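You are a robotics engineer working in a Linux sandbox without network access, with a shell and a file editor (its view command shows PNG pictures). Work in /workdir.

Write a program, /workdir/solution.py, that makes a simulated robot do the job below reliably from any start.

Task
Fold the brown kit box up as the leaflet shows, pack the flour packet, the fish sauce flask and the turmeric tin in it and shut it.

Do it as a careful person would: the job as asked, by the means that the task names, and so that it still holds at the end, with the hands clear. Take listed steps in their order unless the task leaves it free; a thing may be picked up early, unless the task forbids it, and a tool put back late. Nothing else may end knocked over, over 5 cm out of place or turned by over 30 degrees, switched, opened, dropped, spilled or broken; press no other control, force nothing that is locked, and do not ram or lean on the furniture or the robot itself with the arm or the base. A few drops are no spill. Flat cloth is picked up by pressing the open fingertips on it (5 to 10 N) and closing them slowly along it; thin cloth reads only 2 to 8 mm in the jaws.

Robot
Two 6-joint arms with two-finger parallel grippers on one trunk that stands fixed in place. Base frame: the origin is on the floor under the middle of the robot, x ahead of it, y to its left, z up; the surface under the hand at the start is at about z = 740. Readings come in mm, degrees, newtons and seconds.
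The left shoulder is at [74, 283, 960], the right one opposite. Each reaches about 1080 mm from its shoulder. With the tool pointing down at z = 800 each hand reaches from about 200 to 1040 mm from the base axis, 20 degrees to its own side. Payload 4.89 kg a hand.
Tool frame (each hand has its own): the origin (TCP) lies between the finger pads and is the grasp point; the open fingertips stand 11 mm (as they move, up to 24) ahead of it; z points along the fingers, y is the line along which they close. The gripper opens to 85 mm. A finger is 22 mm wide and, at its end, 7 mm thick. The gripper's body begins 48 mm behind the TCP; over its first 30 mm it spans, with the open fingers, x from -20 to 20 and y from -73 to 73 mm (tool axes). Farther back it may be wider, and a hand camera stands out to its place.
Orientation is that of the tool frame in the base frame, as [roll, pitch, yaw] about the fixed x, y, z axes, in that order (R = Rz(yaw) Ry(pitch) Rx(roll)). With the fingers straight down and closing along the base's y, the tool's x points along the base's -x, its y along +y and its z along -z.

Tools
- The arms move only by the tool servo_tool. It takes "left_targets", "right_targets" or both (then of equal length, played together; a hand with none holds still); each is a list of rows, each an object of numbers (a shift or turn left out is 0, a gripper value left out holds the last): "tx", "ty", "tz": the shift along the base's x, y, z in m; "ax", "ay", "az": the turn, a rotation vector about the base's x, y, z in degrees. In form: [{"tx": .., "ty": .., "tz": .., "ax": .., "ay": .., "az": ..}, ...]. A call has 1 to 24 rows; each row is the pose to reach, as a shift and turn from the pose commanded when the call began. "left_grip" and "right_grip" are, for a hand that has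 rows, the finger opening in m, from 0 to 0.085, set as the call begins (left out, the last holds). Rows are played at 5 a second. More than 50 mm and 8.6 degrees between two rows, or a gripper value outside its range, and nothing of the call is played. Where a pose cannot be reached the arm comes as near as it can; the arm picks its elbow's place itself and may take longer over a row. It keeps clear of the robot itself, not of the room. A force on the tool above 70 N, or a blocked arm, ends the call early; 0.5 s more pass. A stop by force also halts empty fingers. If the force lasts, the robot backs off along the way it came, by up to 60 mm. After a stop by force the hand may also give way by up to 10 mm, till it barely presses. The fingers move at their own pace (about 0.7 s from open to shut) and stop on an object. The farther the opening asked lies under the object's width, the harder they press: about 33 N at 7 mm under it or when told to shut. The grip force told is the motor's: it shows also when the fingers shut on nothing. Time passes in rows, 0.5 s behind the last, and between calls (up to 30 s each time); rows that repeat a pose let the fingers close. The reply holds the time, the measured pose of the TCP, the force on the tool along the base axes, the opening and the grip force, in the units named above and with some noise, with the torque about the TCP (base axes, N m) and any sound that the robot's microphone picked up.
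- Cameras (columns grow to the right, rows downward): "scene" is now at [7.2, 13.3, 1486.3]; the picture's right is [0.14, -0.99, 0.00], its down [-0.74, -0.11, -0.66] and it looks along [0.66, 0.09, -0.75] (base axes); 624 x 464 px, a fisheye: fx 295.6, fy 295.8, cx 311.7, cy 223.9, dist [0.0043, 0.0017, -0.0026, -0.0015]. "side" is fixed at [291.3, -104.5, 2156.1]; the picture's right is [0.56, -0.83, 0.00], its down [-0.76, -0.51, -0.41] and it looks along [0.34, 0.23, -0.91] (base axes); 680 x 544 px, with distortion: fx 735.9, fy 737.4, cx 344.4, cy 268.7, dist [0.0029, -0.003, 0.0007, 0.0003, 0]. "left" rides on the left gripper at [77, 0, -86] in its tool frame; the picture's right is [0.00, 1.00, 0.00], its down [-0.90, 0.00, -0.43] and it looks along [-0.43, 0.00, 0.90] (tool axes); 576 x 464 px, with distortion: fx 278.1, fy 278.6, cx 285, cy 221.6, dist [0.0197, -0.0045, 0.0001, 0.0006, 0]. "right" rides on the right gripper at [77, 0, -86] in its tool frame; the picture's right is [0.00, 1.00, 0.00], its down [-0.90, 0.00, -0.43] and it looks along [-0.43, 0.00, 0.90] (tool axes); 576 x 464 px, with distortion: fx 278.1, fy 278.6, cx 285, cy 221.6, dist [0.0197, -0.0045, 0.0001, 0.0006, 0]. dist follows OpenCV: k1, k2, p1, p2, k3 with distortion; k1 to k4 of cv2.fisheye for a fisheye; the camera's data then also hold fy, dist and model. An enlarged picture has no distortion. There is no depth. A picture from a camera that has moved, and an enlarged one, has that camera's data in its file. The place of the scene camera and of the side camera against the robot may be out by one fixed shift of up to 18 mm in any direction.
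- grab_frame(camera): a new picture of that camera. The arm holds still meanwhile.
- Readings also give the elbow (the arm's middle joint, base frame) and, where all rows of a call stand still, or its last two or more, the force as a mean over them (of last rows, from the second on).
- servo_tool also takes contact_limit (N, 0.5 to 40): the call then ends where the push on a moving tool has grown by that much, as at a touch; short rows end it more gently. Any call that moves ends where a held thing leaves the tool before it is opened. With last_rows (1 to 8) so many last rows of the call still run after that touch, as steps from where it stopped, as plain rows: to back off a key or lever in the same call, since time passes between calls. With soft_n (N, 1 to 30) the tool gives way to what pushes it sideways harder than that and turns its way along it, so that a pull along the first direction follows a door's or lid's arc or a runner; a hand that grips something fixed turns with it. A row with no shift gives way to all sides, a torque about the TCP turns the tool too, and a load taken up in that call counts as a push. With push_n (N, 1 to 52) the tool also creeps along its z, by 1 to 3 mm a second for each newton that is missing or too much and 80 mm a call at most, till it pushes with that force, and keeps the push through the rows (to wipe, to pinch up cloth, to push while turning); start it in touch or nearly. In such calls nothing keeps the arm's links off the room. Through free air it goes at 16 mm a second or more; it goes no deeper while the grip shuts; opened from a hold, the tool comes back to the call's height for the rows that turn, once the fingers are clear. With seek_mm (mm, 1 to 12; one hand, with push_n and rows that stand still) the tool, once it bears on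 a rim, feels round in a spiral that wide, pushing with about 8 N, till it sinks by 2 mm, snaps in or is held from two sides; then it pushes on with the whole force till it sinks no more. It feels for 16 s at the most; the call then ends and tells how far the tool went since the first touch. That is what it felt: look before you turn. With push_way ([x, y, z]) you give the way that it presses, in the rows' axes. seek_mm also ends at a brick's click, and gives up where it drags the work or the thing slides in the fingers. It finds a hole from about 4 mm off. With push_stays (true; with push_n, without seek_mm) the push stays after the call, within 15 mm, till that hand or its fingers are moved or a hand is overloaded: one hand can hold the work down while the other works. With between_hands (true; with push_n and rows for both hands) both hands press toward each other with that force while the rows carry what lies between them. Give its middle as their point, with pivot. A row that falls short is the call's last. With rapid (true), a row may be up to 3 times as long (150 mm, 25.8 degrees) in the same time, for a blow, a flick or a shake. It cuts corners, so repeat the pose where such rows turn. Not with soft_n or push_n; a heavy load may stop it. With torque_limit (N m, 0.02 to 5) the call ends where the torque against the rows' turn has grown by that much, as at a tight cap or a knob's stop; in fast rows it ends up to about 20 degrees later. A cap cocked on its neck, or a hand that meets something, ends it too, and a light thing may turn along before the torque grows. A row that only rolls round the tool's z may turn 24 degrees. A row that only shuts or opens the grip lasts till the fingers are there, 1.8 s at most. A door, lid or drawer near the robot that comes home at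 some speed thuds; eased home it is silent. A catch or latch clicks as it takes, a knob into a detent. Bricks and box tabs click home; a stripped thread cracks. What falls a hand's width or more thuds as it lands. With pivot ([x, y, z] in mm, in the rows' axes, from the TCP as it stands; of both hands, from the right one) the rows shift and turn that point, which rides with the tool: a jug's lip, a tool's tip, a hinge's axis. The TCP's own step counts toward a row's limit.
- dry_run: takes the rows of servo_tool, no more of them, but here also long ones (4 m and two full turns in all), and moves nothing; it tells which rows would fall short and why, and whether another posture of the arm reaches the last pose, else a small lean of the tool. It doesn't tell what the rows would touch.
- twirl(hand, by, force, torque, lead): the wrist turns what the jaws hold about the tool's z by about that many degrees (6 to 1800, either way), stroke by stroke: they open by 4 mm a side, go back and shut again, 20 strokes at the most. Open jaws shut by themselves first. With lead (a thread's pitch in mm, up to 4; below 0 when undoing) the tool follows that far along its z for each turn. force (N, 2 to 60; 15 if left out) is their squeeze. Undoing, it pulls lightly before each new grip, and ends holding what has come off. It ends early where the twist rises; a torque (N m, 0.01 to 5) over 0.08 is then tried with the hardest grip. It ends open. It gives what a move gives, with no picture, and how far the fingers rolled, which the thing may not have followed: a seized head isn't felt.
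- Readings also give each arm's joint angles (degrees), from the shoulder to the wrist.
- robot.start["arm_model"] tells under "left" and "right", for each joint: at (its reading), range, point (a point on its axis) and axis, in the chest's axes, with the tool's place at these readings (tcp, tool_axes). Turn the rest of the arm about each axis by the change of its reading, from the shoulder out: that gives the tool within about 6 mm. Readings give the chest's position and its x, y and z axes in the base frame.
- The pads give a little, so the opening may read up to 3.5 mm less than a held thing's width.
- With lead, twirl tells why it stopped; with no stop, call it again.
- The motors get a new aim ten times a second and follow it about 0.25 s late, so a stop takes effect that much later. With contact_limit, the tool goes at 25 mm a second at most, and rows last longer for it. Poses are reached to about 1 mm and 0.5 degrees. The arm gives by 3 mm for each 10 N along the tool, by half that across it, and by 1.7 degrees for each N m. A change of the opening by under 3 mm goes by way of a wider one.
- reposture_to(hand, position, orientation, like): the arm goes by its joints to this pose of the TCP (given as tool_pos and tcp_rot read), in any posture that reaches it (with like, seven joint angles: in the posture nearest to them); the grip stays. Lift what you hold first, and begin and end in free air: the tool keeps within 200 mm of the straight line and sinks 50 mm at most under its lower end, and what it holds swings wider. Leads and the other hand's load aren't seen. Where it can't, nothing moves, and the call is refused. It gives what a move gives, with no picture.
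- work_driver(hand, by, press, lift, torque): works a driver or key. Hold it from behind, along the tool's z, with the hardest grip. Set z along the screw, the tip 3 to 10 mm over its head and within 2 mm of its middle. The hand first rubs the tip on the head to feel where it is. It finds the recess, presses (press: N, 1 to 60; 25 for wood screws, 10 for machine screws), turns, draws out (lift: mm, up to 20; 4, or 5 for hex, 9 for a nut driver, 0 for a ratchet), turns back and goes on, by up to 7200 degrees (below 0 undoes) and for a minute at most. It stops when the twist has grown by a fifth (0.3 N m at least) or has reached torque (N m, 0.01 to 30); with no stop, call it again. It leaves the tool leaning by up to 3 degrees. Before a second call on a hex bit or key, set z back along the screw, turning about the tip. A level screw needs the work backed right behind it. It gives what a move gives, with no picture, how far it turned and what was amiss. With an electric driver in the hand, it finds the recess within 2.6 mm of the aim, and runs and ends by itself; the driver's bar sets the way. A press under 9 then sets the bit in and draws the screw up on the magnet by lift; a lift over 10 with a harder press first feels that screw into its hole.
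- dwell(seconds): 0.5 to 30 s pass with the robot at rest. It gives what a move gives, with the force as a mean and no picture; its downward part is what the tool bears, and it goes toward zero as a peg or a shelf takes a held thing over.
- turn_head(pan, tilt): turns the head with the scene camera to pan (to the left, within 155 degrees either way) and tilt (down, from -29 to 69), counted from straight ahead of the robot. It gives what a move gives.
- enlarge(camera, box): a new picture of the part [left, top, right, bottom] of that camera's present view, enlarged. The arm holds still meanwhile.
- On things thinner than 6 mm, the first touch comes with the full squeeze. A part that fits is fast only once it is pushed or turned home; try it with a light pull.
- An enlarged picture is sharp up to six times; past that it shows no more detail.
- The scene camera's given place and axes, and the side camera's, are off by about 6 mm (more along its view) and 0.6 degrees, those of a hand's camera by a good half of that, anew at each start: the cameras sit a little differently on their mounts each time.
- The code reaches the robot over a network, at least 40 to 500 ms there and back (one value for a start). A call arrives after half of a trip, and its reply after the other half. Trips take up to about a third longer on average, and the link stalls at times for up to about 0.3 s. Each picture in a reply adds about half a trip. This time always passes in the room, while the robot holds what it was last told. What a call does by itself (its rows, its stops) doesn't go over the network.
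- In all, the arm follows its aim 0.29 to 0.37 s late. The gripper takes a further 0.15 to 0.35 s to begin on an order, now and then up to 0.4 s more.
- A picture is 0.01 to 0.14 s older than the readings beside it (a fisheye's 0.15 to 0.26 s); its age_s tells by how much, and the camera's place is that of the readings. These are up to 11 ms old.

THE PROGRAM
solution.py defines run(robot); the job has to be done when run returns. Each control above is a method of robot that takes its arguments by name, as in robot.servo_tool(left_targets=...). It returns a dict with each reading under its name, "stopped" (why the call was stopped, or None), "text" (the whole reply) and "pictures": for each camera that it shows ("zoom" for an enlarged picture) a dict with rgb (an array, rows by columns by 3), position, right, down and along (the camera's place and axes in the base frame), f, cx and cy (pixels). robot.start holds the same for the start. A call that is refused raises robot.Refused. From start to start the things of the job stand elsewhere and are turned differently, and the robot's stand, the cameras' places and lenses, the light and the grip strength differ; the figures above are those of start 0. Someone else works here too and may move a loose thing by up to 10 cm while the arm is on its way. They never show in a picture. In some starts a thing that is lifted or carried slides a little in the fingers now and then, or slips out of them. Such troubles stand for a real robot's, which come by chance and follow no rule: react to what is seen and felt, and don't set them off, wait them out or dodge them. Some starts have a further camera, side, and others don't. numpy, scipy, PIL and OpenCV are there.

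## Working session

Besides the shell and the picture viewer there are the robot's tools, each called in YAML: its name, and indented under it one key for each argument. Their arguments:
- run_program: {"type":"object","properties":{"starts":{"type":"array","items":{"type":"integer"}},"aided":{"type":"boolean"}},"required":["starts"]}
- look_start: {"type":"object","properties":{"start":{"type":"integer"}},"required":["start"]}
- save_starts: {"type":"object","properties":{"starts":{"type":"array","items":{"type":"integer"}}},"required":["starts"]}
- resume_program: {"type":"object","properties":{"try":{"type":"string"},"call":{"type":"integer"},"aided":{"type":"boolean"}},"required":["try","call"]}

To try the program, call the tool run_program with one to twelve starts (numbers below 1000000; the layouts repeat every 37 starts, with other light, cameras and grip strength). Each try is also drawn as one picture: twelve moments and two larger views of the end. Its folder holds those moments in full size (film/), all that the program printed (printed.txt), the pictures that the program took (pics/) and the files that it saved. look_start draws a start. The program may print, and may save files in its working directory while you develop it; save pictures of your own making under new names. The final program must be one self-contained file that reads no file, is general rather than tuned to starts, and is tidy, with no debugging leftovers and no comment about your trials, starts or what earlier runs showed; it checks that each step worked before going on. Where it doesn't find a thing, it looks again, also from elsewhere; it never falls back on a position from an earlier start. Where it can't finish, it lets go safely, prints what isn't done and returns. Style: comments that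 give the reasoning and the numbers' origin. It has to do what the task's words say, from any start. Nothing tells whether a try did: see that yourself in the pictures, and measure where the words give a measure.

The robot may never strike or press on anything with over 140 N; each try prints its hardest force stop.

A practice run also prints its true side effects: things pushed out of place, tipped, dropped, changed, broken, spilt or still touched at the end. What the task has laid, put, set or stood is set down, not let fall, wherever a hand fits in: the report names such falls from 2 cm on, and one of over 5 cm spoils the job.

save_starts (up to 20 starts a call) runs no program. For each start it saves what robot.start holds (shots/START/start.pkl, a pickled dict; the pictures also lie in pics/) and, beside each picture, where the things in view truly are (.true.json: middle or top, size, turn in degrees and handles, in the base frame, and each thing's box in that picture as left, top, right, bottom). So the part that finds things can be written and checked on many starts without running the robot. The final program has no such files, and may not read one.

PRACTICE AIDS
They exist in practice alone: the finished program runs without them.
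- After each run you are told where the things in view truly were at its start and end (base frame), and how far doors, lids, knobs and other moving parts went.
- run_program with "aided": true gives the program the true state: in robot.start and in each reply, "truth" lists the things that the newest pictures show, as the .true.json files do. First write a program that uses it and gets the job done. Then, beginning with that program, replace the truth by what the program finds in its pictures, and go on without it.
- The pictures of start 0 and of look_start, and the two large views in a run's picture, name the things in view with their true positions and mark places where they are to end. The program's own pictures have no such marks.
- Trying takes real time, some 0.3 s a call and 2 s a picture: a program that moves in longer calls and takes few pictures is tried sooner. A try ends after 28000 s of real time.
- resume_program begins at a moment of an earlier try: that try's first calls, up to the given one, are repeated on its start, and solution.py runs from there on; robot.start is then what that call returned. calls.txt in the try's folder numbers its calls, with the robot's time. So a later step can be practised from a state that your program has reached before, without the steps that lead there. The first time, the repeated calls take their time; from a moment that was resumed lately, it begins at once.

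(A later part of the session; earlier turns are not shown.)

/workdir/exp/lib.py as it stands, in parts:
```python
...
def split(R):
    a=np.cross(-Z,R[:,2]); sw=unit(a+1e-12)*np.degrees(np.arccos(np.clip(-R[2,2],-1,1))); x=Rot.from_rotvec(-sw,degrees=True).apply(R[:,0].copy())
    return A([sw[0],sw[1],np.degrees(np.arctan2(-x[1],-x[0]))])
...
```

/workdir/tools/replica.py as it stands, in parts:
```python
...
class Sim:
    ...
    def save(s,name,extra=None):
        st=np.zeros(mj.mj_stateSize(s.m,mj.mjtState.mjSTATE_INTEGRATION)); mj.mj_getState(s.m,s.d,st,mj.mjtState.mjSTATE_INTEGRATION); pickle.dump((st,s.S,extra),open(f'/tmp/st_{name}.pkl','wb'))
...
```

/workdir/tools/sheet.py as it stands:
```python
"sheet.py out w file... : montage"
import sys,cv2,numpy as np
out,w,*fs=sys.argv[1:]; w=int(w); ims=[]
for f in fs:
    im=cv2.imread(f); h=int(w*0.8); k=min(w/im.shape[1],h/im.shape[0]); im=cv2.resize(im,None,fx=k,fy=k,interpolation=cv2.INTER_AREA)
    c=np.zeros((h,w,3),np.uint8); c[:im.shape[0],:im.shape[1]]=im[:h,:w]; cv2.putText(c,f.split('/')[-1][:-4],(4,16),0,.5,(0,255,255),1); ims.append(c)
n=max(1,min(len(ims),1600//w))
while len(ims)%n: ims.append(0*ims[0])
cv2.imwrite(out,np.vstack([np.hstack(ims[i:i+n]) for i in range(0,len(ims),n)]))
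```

run_program:
  starts: [163,201]

```text
start 163: the program ran to its end; ended at 713 s after 308 calls; force stops 0; side effects: none; picture: runs/048_start163/film.png
truly, at the start (base frame, mm): brown kit box middle [554.0, -122.0, 741.0], turned -59.0 degrees; flour packet middle [664.0, 307.0, 748.0], turned 120.0 degrees; brown kit box inside top [557.0, -120.0, 743.0], turned -59.0 degrees; fish sauce flask middle [717.0, -453.0, 748.0], turned 44.0 degrees; turmeric tin middle [503.0, -415.0, 748.0], turned -169.0 degrees; brown kit box right inner wall middle [662.0, -301.0, 741.0], turned to 0.0 degrees (shut 90.0, open 0.0); brown kit box right wall top middle [641.0, -267.0, 741.0], turned to 0.0 degrees (shut 90.0, open 0.0); brown kit box left back ear middle [573.0, 24.0, 741.0], turned to 0.0 degrees (shut 90.0, open 0.0); brown kit box left lid wing middle [655.0, 66.0, 741.0], turned to 0.0 degrees (shut 90.0, open 0.0); brown kit box left wall top middle [466.0, 24.0, 741.0], turned to 0.0 degrees (shut 90.0, open 0.0); brown kit box right outer wall middle [621.0, -233.0, 741.0], turned to -0.0 degrees (shut 90.0, open 0.0); brown kit box right front ear middle [535.0, -268.0, 741.0], turned to -0.0 degrees (shut 90.0, open 0.0); brown kit box left outer wall middle [487.0, -10.0, 741.0], turned to -0.0 degrees (shut 90.0, open 0.0); brown kit box left inner wall middle [446.0, 57.0, 741.0], turned to 0.0 degrees (shut 90.0, open 0.0); brown kit box back wall middle [634.0, -74.0, 741.0], turned to -0.0 degrees (shut 90.0, open 0.0); brown kit box lid middle [712.0, -27.0, 741.0], turned to -0.0 degrees (shut 90.0, open 0.0)
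truly, at the end (base frame, mm): brown kit box middle [479.0, -23.0, 741.0], turned -92.0 degrees; flour packet middle [480.0, 10.0, 751.0], turned 178.0 degrees; brown kit box inside top [483.0, -24.0, 743.0], turned -92.0 degrees; fish sauce flask middle [477.0, -58.0, 751.0], turned -2.0 degrees; turmeric tin middle [482.0, 1.0, 768.0], turned -155.0 degrees; brown kit box right wall top middle [476.0, -114.0, 814.0], turned to 93.9 degrees (shut 90.0, open 0.0); brown kit box right front ear middle [444.0, -112.0, 777.0], turned to 89.5 degrees (shut 90.0, open 0.0); brown kit box right outer wall middle [476.0, -117.0, 778.0], turned to 89.6 degrees (shut 90.0, open 0.0); brown kit box right lid wing middle [478.0, -106.0, 785.0], turned to 89.2 degrees (shut 90.0, open 0.0); brown kit box right inner wall middle [476.0, -110.0, 778.0], turned to 85.5 degrees (shut 90.0, open 0.0); brown kit box right back ear middle [506.0, -115.0, 776.0], turned to 89.5 degrees (shut 90.0, open 0.0); brown kit box left wall top middle [482.0, 67.0, 814.0], turned to 92.9 degrees (shut 90.0, open 0.0)
truly, parts that move: brown kit box right inner wall turns from 90 (shut) to 0 (open) degrees: 0 at the start, 0 to 109.2 on the way, 85.5 at the end; brown kit box right wall top turns from 90 (shut) to 0 (open) degrees: 0 at the start, -0.4 to 99.4 on the way, 93.9 at the end; brown kit box left back ear turns from 90 (shut) to 0 (open) degrees: 0 at the start, -0.2 to 152.2 on the way, 89.5 at the end; brown kit box left lid wing turns from 90 (shut) to 0 (open) degrees: 0 at the start, -0.1 to 172 on the way, 91.7 at the end; brown kit box left wall top turns from 90 (shut) to 0 (open) degrees: 0 at the start, -0.1 to 99.5 on the way, 92.9 at the end; brown kit box right outer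 wall turns from 90 (shut) to 0 (open) degrees: -0 at the start, -0.1 to 90.3 on the way, 89.6 at the end; brown kit box right front ear turns from 90 (shut) to 0 (open) degrees: -0 at the start, -20.2 to 169.4 on the way, 89.5 at the end; brown kit box left outer wall turns from 90 (shut) to 0 (open) degrees: -0 at the start, -0.1 to 90.3 on the way, 89.6 at the end
The box is folded, packed and shut.

start 201: the program ran to its end; ended at 689 s after 277 calls; force stops 0; side effects: none; picture: runs/048_start201/film.png
truly, at the start (base frame, mm): brown kit box middle [702.0, 46.0, 741.0], turned -100.0 degrees; flour packet middle [691.0, 361.0, 748.0], turned 75.0 degrees; brown kit box inside top [706.0, 45.0, 743.0], turned -100.0 degrees; fish sauce flask middle [777.0, -261.0, 748.0], turned 44.0 degrees; turmeric tin middle [668.0, -346.0, 748.0], turned 85.0 degrees; brown kit box left front ear middle [631.0, 174.0, 741.0], turned to -0.0 degrees (shut 90.0, open 0.0); brown kit box right inner wall middle [667.0, -161.0, 741.0], turned to 0.0 degrees (shut 90.0, open 0.0); brown kit box left wall top middle [730.0, 213.0, 741.0], turned to 0.0 degrees (shut 90.0, open 0.0); brown kit box left inner wall middle [737.0, 252.0, 741.0], turned to 0.0 degrees (shut 90.0, open 0.0); brown kit box left outer wall middle [723.0, 174.0, 741.0], turned to -0.0 degrees (shut 90.0, open 0.0); brown kit box right wall top middle [673.0, -122.0, 741.0], turned to 0.0 degrees (shut 90.0, open 0.0); brown kit box front wall middle [610.0, 61.0, 741.0], turned to -0.0 degrees (shut 90.0, open 0.0); brown kit box right outer wall middle [680.0, -83.0, 741.0], turned to -0.0 degrees (shut 90.0, open 0.0); brown kit box right back ear middle [773.0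, -83.0, 741.0], turned to 0.0 degrees (shut 90.0, open 0.0); brown kit box right front ear middle [592.0, -53.0, 741.0], turned to -0.0 degrees (shut 90.0, open 0.0); brown kit box left back ear middle [811.0, 144.0, 741.0], turned to 0.0 degrees (shut 90.0, open 0.0)
truly, at the end (base frame, mm): brown kit box middle [658.0, 54.0, 741.0], turned -93.0 degrees; flour packet middle [665.0, 88.0, 751.0], turned -3.0 degrees; brown kit box inside top [662.0, 54.0, 743.0], turned -93.0 degrees; fish sauce flask middle [657.0, 22.0, 751.0], turned -3.0 degrees; turmeric tin middle [662.0, 78.0, 768.0], turned 88.0 degrees
truly, parts that move: brown kit box left front ear turns from 90 (shut) to 0 (open) degrees: -0 at the start, -15 to 167.5 on the way, 89.5 at the end; brown kit box right inner wall turns from 90 (shut) to 0 (open) degrees: 0 at the start, 0 to 106.3 on the way, 86.7 at the end; brown kit box left wall top turns from 90 (shut) to 0 (open) degrees: 0 at the start, -0.2 to 98 on the way, 92.9 at the end; brown kit box left inner wall turns from 90 (shut) to 0 (open) degrees: 0 at the start, 0 to 103.5 on the way, 86.5 at the end; brown kit box left outer wall turns from 90 (shut) to 0 (open) degrees: -0 at the start, -0.2 to 90.3 on the way, 89.6 at the end; brown kit box right wall top turns from 90 (shut) to 0 (open) degrees: 0 at the start, -0.2 to 98.5 on the way, 92.6 at the end; brown kit box front wall turns from 90 (shut) to 0 (open) degrees: -0 at the start, -4.2 to 142.3 on the way, 89.2 at the end; brown kit box right outer wall turns from 90 (shut) to 0 (open) degrees: -0 at the start, -0.1 to 90.3 on the way, 89.6 at the end
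The box is folded, packed and shut.
```

```bash
cd /workdir; cmp solution.py /tmp/after.py && echo final; ls runs/048_start163 runs/048_start163/film; for d in runs/048_start163 runs/048_start201; do echo $d; grep -c "out of reach" $d/replies.txt; grep -i "hardest" $d/replies.txt | tail -1; grep -ih "thud\|crack\|click" $d/replies.txt | sort | uniq -c | cut -c1-150; cat $d/printed.txt; done
```

```text
final
runs/048_start163:
calls.txt
film
film.png
pics
printed.txt
solution.py

runs/048_start163/film:
00_0s.png
01_28s.png
02_59s.png
03_87s.png
04_112s.png
05_147s.png
06_209s.png
07_290s.png
08_366s.png
09_457s.png
10_636s.png
11_713s.png
runs/048_start163
The box is folded, packed and shut.
runs/048_start201
The box is folded, packed and shut.grep: runs/048_start163/replies.txt: No such file or directory
grep: runs/048_start163/replies.txt: No such file or directory
grep: runs/048_start163/replies.txt: No such file or directory
grep: runs/048_start201/replies.txt: No such file or directory
grep: runs/048_start201/replies.txt: No such file or directory
grep: runs/048_start201/replies.txt: No such file or directory
```

View /workdir/runs/048_start163/film.png

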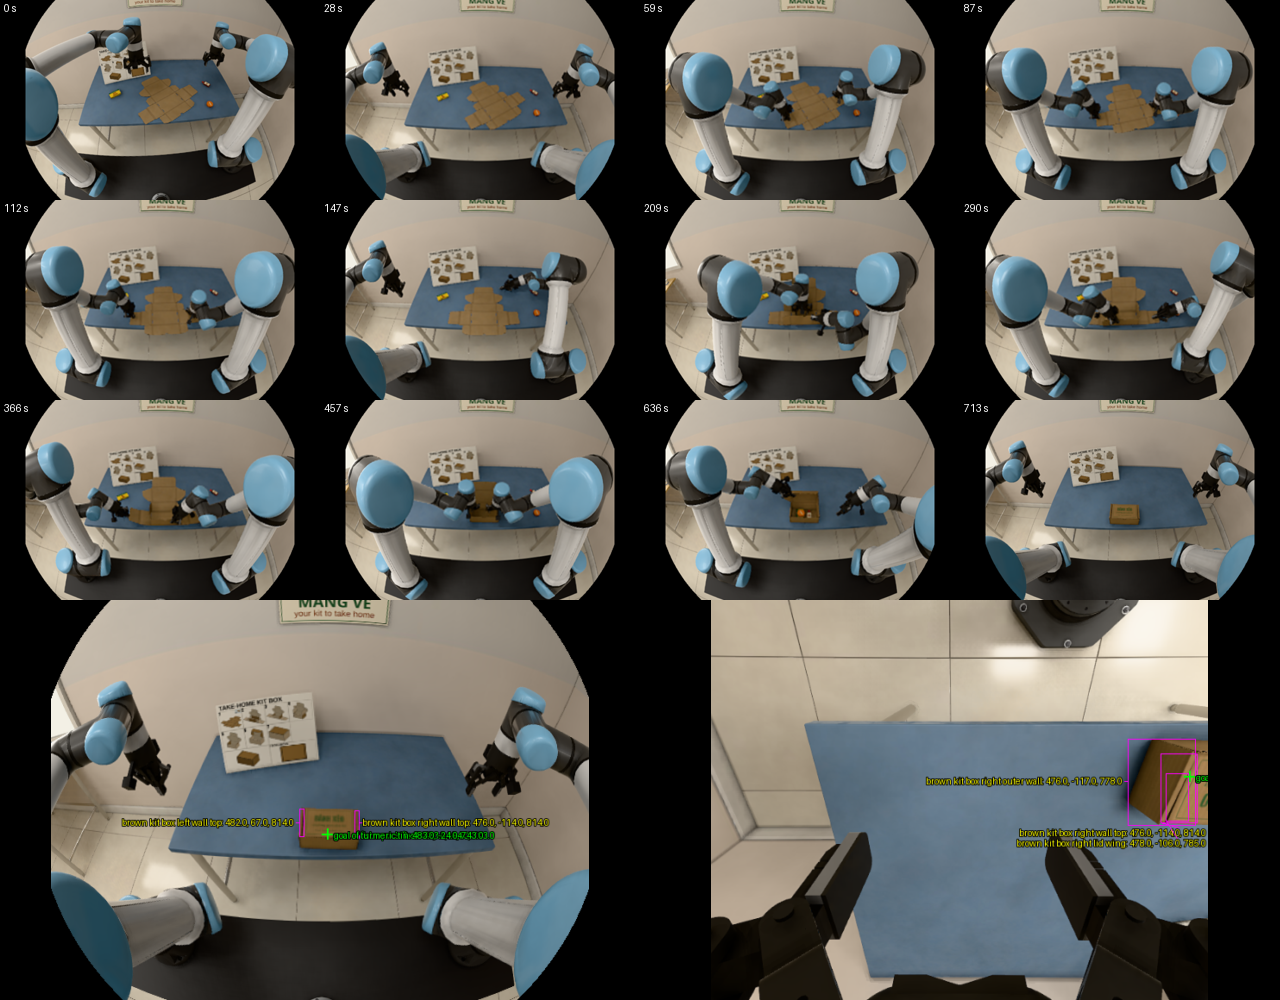

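View /workdir/runs/048_start201/film.png

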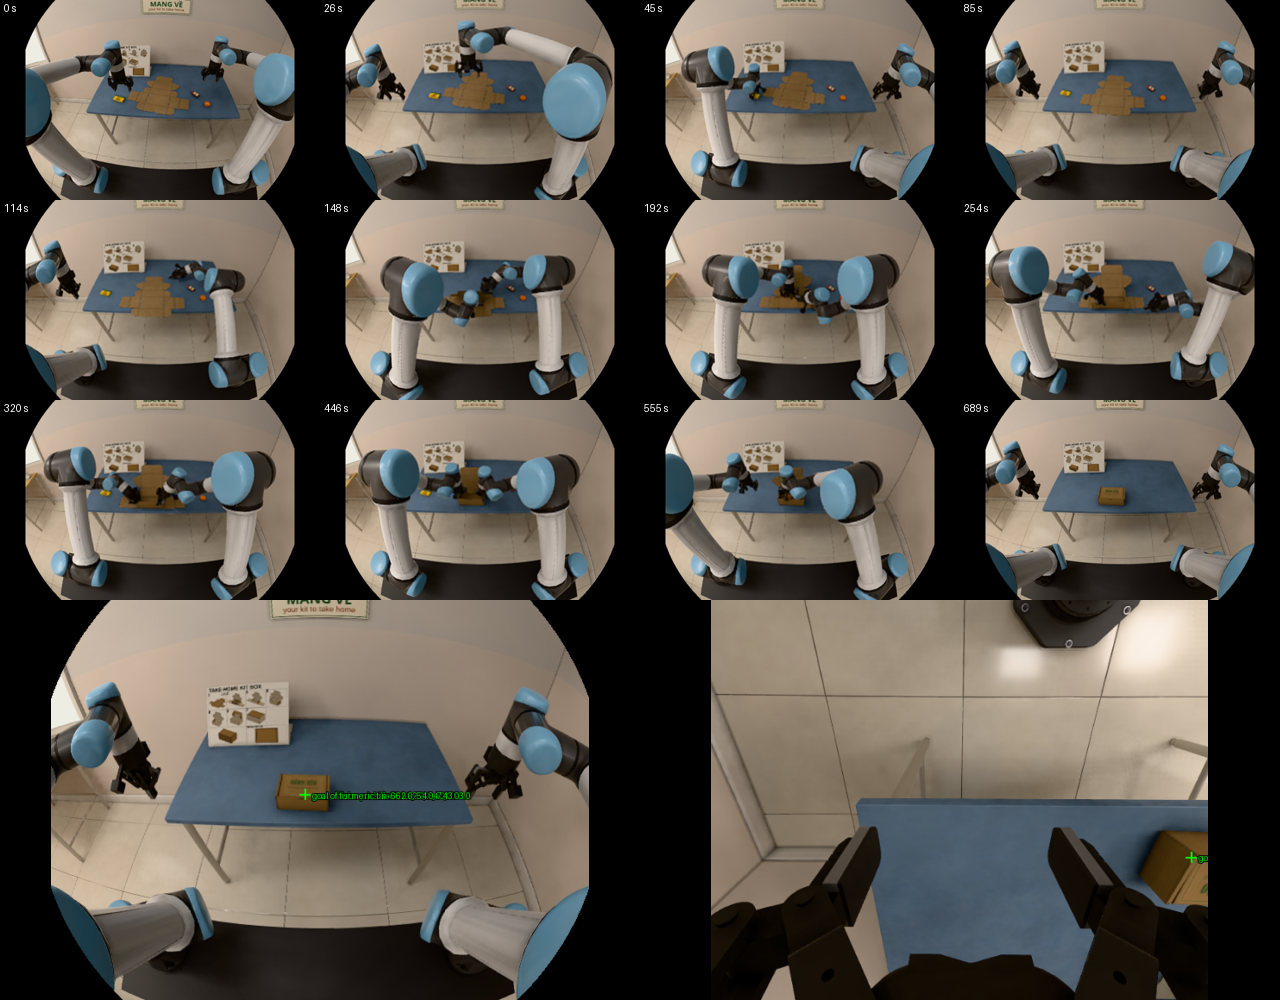

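run_program:
  starts: [202,203,204]

```text
start 202: the program ran to its end; ended at 650 s after 299 calls; force stops 0; side effects: none; picture: runs/049_start202/film.png
truly, at the start (base frame, mm): brown kit box middle [696.0, -61.0, 741.0], turned -118.0 degrees; flour packet middle [786.0, 356.0, 748.0], turned 51.0 degrees; brown kit box inside top [699.0, -63.0, 743.0], turned -118.0 degrees; fish sauce flask middle [705.0, -343.0, 748.0], turned -115.0 degrees; turmeric tin middle [893.0, -430.0, 748.0], turned 37.0 degrees; brown kit box left front ear middle [670.0, 84.0, 741.0], turned to -0.0 degrees (shut 90.0, open 0.0); brown kit box right inner wall middle [596.0, -245.0, 741.0], turned to 0.0 degrees (shut 90.0, open 0.0); brown kit box right lid wing middle [806.0, -245.0, 741.0], turned to 0.0 degrees (shut 90.0, open 0.0); brown kit box right back ear middle [722.0, -206.0, 741.0], turned to 0.0 degrees (shut 90.0, open 0.0); brown kit box right wall top middle [615.0, -210.0, 741.0], turned to 0.0 degrees (shut 90.0, open 0.0); brown kit box front wall middle [614.0, -17.0, 741.0], turned to 0.0 degrees (shut 90.0, open 0.0); brown kit box right outer wall middle [634.0, -175.0, 741.0], turned to -0.0 degrees (shut 90.0, open 0.0); brown kit box left outer wall middle [757.0, 53.0, 741.0], turned to -0.0 degrees (shut 90.0, open 0.0); brown kit box left wall top middle [776.0, 88.0, 741.0], turned to 0.0 degrees (shut 90.0, open 0.0); brown kit box left inner wall middle [795.0, 123.0, 741.0], turned to 0.0 degrees (shut 90.0, open 0.0); brown kit box right front ear middle [560.0, -119.0, 741.0], turned to -0.0 degrees (shut 90.0, open 0.0)
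truly, at the end (base frame, mm): brown kit box middle [637.0, 30.0, 741.0], turned -91.0 degrees; flour packet middle [644.0, 63.0, 751.0], turned 0.0 degrees; brown kit box inside top [641.0, 30.0, 743.0], turned -91.0 degrees; fish sauce flask middle [641.0, -3.0, 751.0], turned 180.0 degrees; turmeric tin middle [640.0, 56.0, 768.0], turned 45.0 degrees
truly, parts that move: brown kit box left front ear turns from 90 (shut) to 0 (open) degrees: -0 at the start, -20.4 to 164.4 on the way, 89.5 at the end; brown kit box right inner wall turns from 90 (shut) to 0 (open) degrees: 0 at the start, 0 to 110 on the way, 86.8 at the end; brown kit box right lid wing turns from 90 (shut) to 0 (open) degrees: 0 at the start, 0 to 168.9 on the way, 89.2 at the end; brown kit box right back ear turns from 90 (shut) to 0 (open) degrees: 0 at the start, 0 to 149 on the way, 89.5 at the end; brown kit box right wall top turns from 90 (shut) to 0 (open) degrees: 0 at the start, -0.3 to 99 on the way, 92.7 at the end; brown kit box front wall turns from 90 (shut) to 0 (open) degrees: 0 at the start, -3.7 to 144 on the way, 89.3 at the end; brown kit box right outer wall turns from 90 (shut) to 0 (open) degrees: -0 at the start, -0.1 to 90.3 on the way, 89.6 at the end; brown kit box left outer wall turns from 90 (shut) to 0 (open) degrees: -0 at the start, -0.1 to 90.3 on the way, 89.6 at the end
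The box is folded, packed and shut.

start 203: the program ran to its end; ended at 749 s after 332 calls; force stops 0; side effects: none; picture: runs/049_start203/film.png
truly, at the start (base frame, mm): brown kit box middle [781.0, 13.0, 741.0], turned 34.0 degrees; flour packet middle [653.0, 352.0, 748.0], turned -94.0 degrees; brown kit box inside top [779.0, 16.0, 743.0], turned 34.0 degrees; fish sauce flask middle [697.0, -293.0, 748.0], turned 180.0 degrees; turmeric tin middle [688.0, -390.0, 748.0], turned 36.0 degrees; brown kit box lid middle [678.0, 166.0, 741.0], turned to -0.0 degrees (shut 90.0, open 0.0); brown kit box tuck flap middle [629.0, 238.0, 741.0], turned to -0.0 degrees (shut 90.0, open 0.0); brown kit box left lid wing middle [588.0, 104.0, 741.0], turned to 0.0 degrees (shut 90.0, open 0.0); brown kit box back wall middle [729.0, 90.0, 741.0], turned to -0.0 degrees (shut 90.0, open 0.0); brown kit box right lid wing middle [769.0, 226.0, 741.0], turned to 0.0 degrees (shut 90.0, open 0.0); brown kit box left back ear middle [634.0, 24.0, 741.0], turned to 0.0 degrees (shut 90.0, open 0.0); brown kit box left inner wall middle [608.0, -104.0, 741.0], turned to 0.0 degrees (shut 90.0, open 0.0); brown kit box right back ear middle [825.0, 153.0, 741.0], turned to 0.0 degrees (shut 90.0, open 0.0); brown kit box left wall top middle [641.0, -82.0, 741.0], turned to 0.0 degrees (shut 90.0, open 0.0); brown kit box left front ear middle [737.0, -128.0, 741.0], turned to -0.0 degrees (shut 90.0, open 0.0); brown kit box left outer wall middle [674.0, -60.0, 741.0], turned to -0.0 degrees (shut 90.0, open 0.0)
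truly, at the end (base frame, mm): brown kit box middle [635.0, 78.0, 741.0], turned -91.0 degrees; flour packet middle [640.0, 110.0, 751.0], turned 179.0 degrees; brown kit box inside top [639.0, 78.0, 743.0], turned -91.0 degrees; fish sauce flask middle [637.0, 44.0, 751.0], turned 180.0 degrees; turmeric tin middle [638.0, 102.0, 768.0], turned 45.0 degrees; brown kit box left wall top middle [636.0, 168.0, 814.0], turned to 92.4 degrees (shut 90.0, open 0.0); brown kit box left front ear middle [604.0, 168.0, 777.0], turned to 89.5 degrees (shut 90.0, open 0.0)
truly, parts that move: brown kit box lid turns from 90 (shut) to 0 (open) degrees: -0 at the start, -12.5 to 91.4 on the way, 91.4 at the end; brown kit box tuck flap turns from 90 (shut) to 0 (open) degrees: -0 at the start, -0 to 120.3 on the way, 88.3 at the end; brown kit box left lid wing turns from 90 (shut) to 0 (open) degrees: 0 at the start, 0 to 170.6 on the way, 90.3 at the end; brown kit box back wall turns from 90 (shut) to 0 (open) degrees: -0 at the start, -0.8 to 133.4 on the way, 91.1 at the end; brown kit box right lid wing turns from 90 (shut) to 0 (open) degrees: 0 at the start, -0.3 to 168.6 on the way, 89.2 at the end; brown kit box left back ear turns from 90 (shut) to 0 (open) degrees: 0 at the start, 0 to 151.9 on the way, 89.5 at the end; brown kit box left inner wall turns from 90 (shut) to 0 (open) degrees: 0 at the start, 0 to 109.7 on the way, 87 at the end; brown kit box right back ear turns from 90 (shut) to 0 (open) degrees: 0 at the start, 0 to 151.9 on the way, 89.5 at the end
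The box is folded, packed and shut.

start 204: the program ran to its end; ended at 803 s after 325 calls; force stops 0; side effects: none; picture: runs/049_start204/film.png
truly, at the start (base frame, mm): brown kit box middle [608.0, -6.0, 741.0], turned -116.0 degrees; flour packet middle [616.0, 316.0, 748.0], turned -30.0 degrees; brown kit box inside top [611.0, -8.0, 743.0], turned -116.0 degrees; fish sauce flask middle [635.0, -371.0, 748.0], turned -113.0 degrees; turmeric tin middle [629.0, -257.0, 748.0], turned 49.0 degrees; brown kit box right inner wall middle [515.0, -194.0, 741.0], turned to 0.0 degrees (shut 90.0, open 0.0); brown kit box right wall top middle [533.0, -158.0, 741.0], turned to 0.0 degrees (shut 90.0, open 0.0); brown kit box right back ear middle [639.0, -150.0, 741.0], turned to 0.0 degrees (shut 90.0, open 0.0); brown kit box right outer wall middle [550.0, -123.0, 741.0], turned to -0.0 degrees (shut 90.0, open 0.0); brown kit box right lid wing middle [725.0, -185.0, 741.0], turned to 0.0 degrees (shut 90.0, open 0.0); brown kit box left front ear middle [576.0, 138.0, 741.0], turned to -0.0 degrees (shut 90.0, open 0.0); brown kit box left wall top middle [683.0, 146.0, 741.0], turned to 0.0 degrees (shut 90.0, open 0.0); brown kit box left inner wall middle [700.0, 182.0, 741.0], turned to 0.0 degrees (shut 90.0, open 0.0); brown kit box left outer wall middle [665.0, 111.0, 741.0], turned to -0.0 degrees (shut 90.0, open 0.0); brown kit box right front ear middle [475.0, -69.0, 741.0], turned to -0.0 degrees (shut 90.0, open 0.0); brown kit box front wall middle [524.0, 35.0, 741.0], turned to 0.0 degrees (shut 90.0, open 0.0)
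truly, at the end (base frame, mm): brown kit box middle [590.0, -19.0, 741.0], turned -93.0 degrees; flour packet middle [592.0, 14.0, 751.0], turned -2.0 degrees; brown kit box inside top [594.0, -19.0, 743.0], turned -93.0 degrees; fish sauce flask middle [591.0, -56.0, 751.0], turned 178.0 degrees; turmeric tin middle [595.0, 6.0, 768.0], turned 51.0 degrees; brown kit box right wall top middle [586.0, -109.0, 814.0], turned to 92.6 degrees (shut 90.0, open 0.0)
truly, parts that move: brown kit box right inner wall turns from 90 (shut) to 0 (open) degrees: 0 at the start, 0 to 110 on the way, 86.9 at the end; brown kit box right wall top turns from 90 (shut) to 0 (open) degrees: 0 at the start, -0.2 to 99.4 on the way, 92.6 at the end; brown kit box right back ear turns from 90 (shut) to 0 (open) degrees: 0 at the start, 0 to 150.1 on the way, 89.5 at the end; brown kit box right outer wall turns from 90 (shut) to 0 (open) degrees: -0 at the start, -0 to 90.3 on the way, 89.6 at the end; brown kit box right lid wing turns from 90 (shut) to 0 (open) degrees: 0 at the start, 0 to 172 on the way, 89.2 at the end; brown kit box left front ear turns from 90 (shut) to 0 (open) degrees: -0 at the start, -21.4 to 170.7 on the way, 89.5 at the end; brown kit box left wall top turns from 90 (shut) to 0 (open) degrees: 0 at the start, -0.2 to 99.4 on the way, 92.3 at the end; brown kit box left inner wall turns from 90 (shut) to 0 (open) degrees: 0 at the start, 0 to 109.5 on the way, 87.1 at the end
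The box is folded, packed and shut.
```

```bash
cd /workdir; head -5 runs/049_start204/calls.txt | cut -c1-200; ls runs/049_start204/pics | tail -6
cat > tools/ends.py <<'E'
"last hand picture and last zoom of each run, side by side"
import sys,glob
from PIL import Image,ImageDraw
out,runs=sys.argv[1],sys.argv[2:]; S=Image.new('RGB',(330*len(runs),600))
for i,r in enumerate(runs):
    for k,pat in enumerate(('*_right.png','*zoom*.png')):
        f=sorted(glob.glob(r+'/pics/'+pat))[-1]; im=Image.open(f).convert('RGB'); w,h=im.size; c=min(w,h)*(.42 if k==0 else .3)
        S.paste(im.crop((w/2-c*1.1,h/2-c,w/2+c*1.1,h/2+c)).resize((330,300),Image.LANCZOS),(330*i,300*k))
    ImageDraw.Draw(S).text((330*i+4,4),r.split('_')[-1],fill='yellow')
S.save(out)
E
python3 tools/ends.py /tmp/ends1.png runs/048_* runs/049_*; python3 tools/ends.py /tmp/ends0.png runs/046_start145 runs/046_start113
for d in runs/046_start145 runs/046_start113 runs/048_* runs/049_*; do echo $d $(ls $d/pics | grep -E "_(left|right).png" | sed 's/.png//' | tr '\n' ' '); done
```

```text
1 2.3 s servo_tool
2 3.9 s turn_head
3 4.3 s grab_frame
4 9.2 s servo_tool
5 9.6 s grab_frame
371_zoom.json
371_zoom.png
372_right.json
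372_right.png
373_right.json
373_right.png
runs/046_start145 000_left 000_right 005_left 008_left 012_right 014_right 022_left 037_right 207_right 262_right 277_left 292_right 357_right 358_right
runs/046_start113 000_left 000_right 005_left 008_left 012_right 014_right 035_right 221_right 277_right 292_left 307_right 372_right 373_right
runs/048_start163 000_left 000_right 005_left 008_left 012_right 014_right 185_right 244_right 259_left 267_left 282_right 349_right 350_right
runs/048_start201 000_left 000_right 005_left 008_left 012_right 015_right 023_left 165_right 222_right 238_left 253_right 320_right 321_right
runs/049_start202 000_left 000_right 005_left 008_left 012_right 014_right 178_right 235_right 250_left 258_left 273_right 339_right 340_right
runs/049_start203 000_left 000_right 005_left 008_left 012_right 014_right 022_left 031_left 033_left 226_right 280_right 295_left 310_right 376_right 377_right
runs/049_start204 000_left 000_right 005_left 008_left 012_right 015_right 023_right 038_left 053_right 208_right 264_right 271_right 274_right 289_left 304_right 372_right 373_right
```

View /tmp/ends1.png

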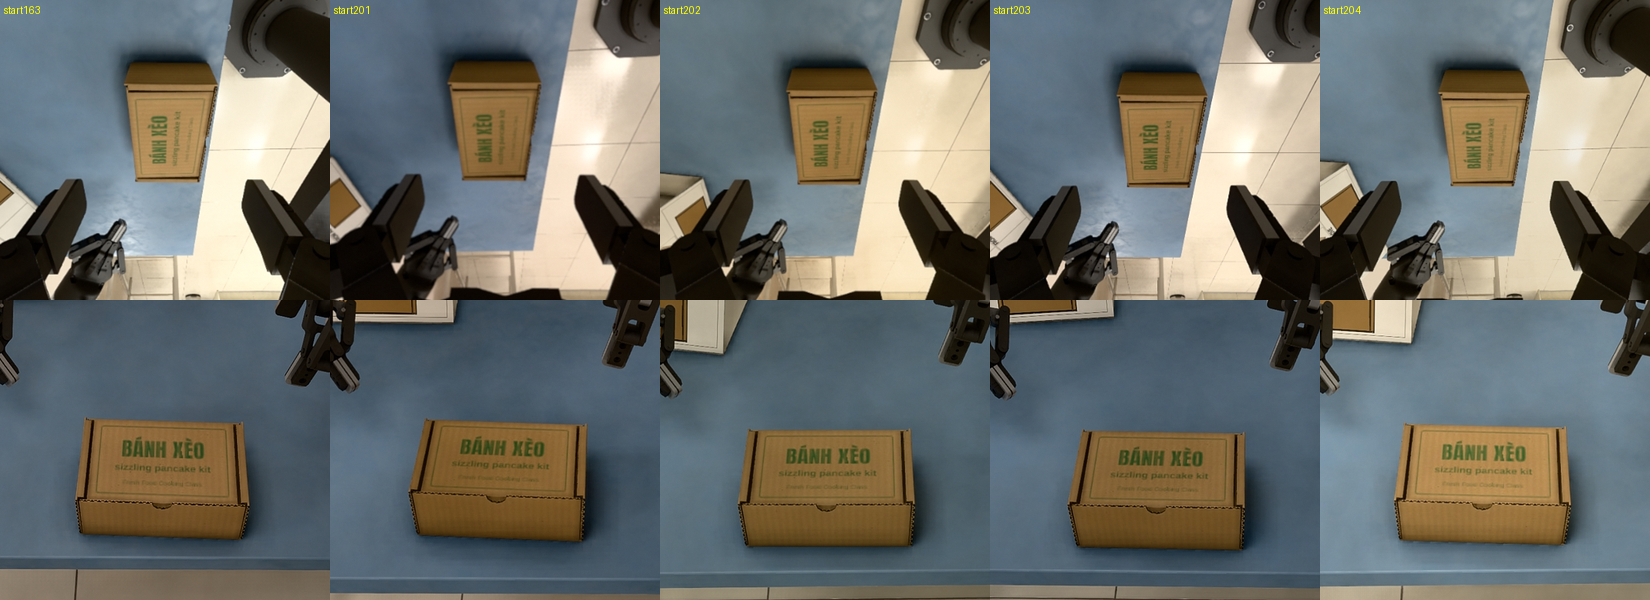

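```bash
cd /workdir && python3 tools/sheet.py /tmp/re1.png 380 runs/048_start163/pics/{259,267}_left.png runs/049_start202/pics/{250,258}_left.png runs/049_start203/pics/{031,033}_left.png runs/049_start204/pics/{264,271,274}_right.png; python3 -c "
from PIL import Image; print(Image.open('/tmp/re1.png').size)"; python3 - <<'E'
import pickle,json,numpy as np
from PIL import Image
g={}; exec(open('/workdir/solution.py').read(),g)
def load(f):
    p=json.load(open(f+'.json')); p={k:(np.array(v) if isinstance(v,list) and k!='dist' else v) for k,v in p.items()}; p['rgb']=np.array(Image.open(f+'.png').convert('RGB')); return p
for r,name,fs in (('048_start163','flour packet',('259_left','267_left')),('049_start202','flour packet',('250_left','258_left')),('049_start203','flour packet',('022_left','031_left','033_left','295_left')),('049_start204','fish sauce flask',('023_right','053_right','264_right','271_right','274_right'))):
    for f in fs:
        p=load(f'/workdir/runs/{r}/pics/{f}'); st={**g['blank_state'](),'x':300.}
        s=g['find_good'](g['View'](f.split('_')[1],p),st,name,g['Grid'](p['position'][:2]+(100,0),220,2)); print(r,f,name,s and (s[0].round(),s[1]))
E
sed -n '222,240p' runs/048_start163/calls.txt | tr '\n' ';'
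```

```text
(1520, 912)
048_start163 259_left flour packet (array([662., 302.]), 120)
048_start163 267_left flour packet (array([659., 302.]), 122)
049_start202 250_left flour packet (array([788., 354.]), 50)
049_start202 258_left flour packet (array([786., 350.]), 50)
049_start203 022_left flour packet (array([659., 350.]), 86)
049_start203 031_left flour packet (array([638., 420.]), 86)
049_start203 033_left flour packet (array([638., 420.]), 86)
049_start203 295_left flour packet (array([640., 482.]), 86)
049_start204 023_right fish sauce flask (array([ 639., -375.]), 248)
049_start204 053_right fish sauce flask (array([ 635., -422.]), 244)
049_start204 264_right fish sauce flask (array([ 638., -418.]), 248)
049_start204 271_right fish sauce flask (array([ 670., -368.]), 250)
049_start204 274_right fish sauce flask (array([ 670., -367.]), 250)
222 521.6 s grab_frame;223 523.6 s servo_tool;224 526.0 s servo_tool;225 527.9 s servo_tool;226 529.4 s servo_tool;227 531.3 s servo_tool;228 532.3 s servo_tool;229 533.6 s servo_tool;230 533.8 s grab_frame;231 535.9 s servo_tool;232 538.4 s servo_tool;233 540.3 s servo_tool;234 541.8 s servo_tool;235 545.1 s servo_tool;236 545.3 s enlarge;237 548.0 s servo_tool;238 552.7 s servo_tool;239 555.3 s servo_tool;240 557.2 s servo_tool;
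```

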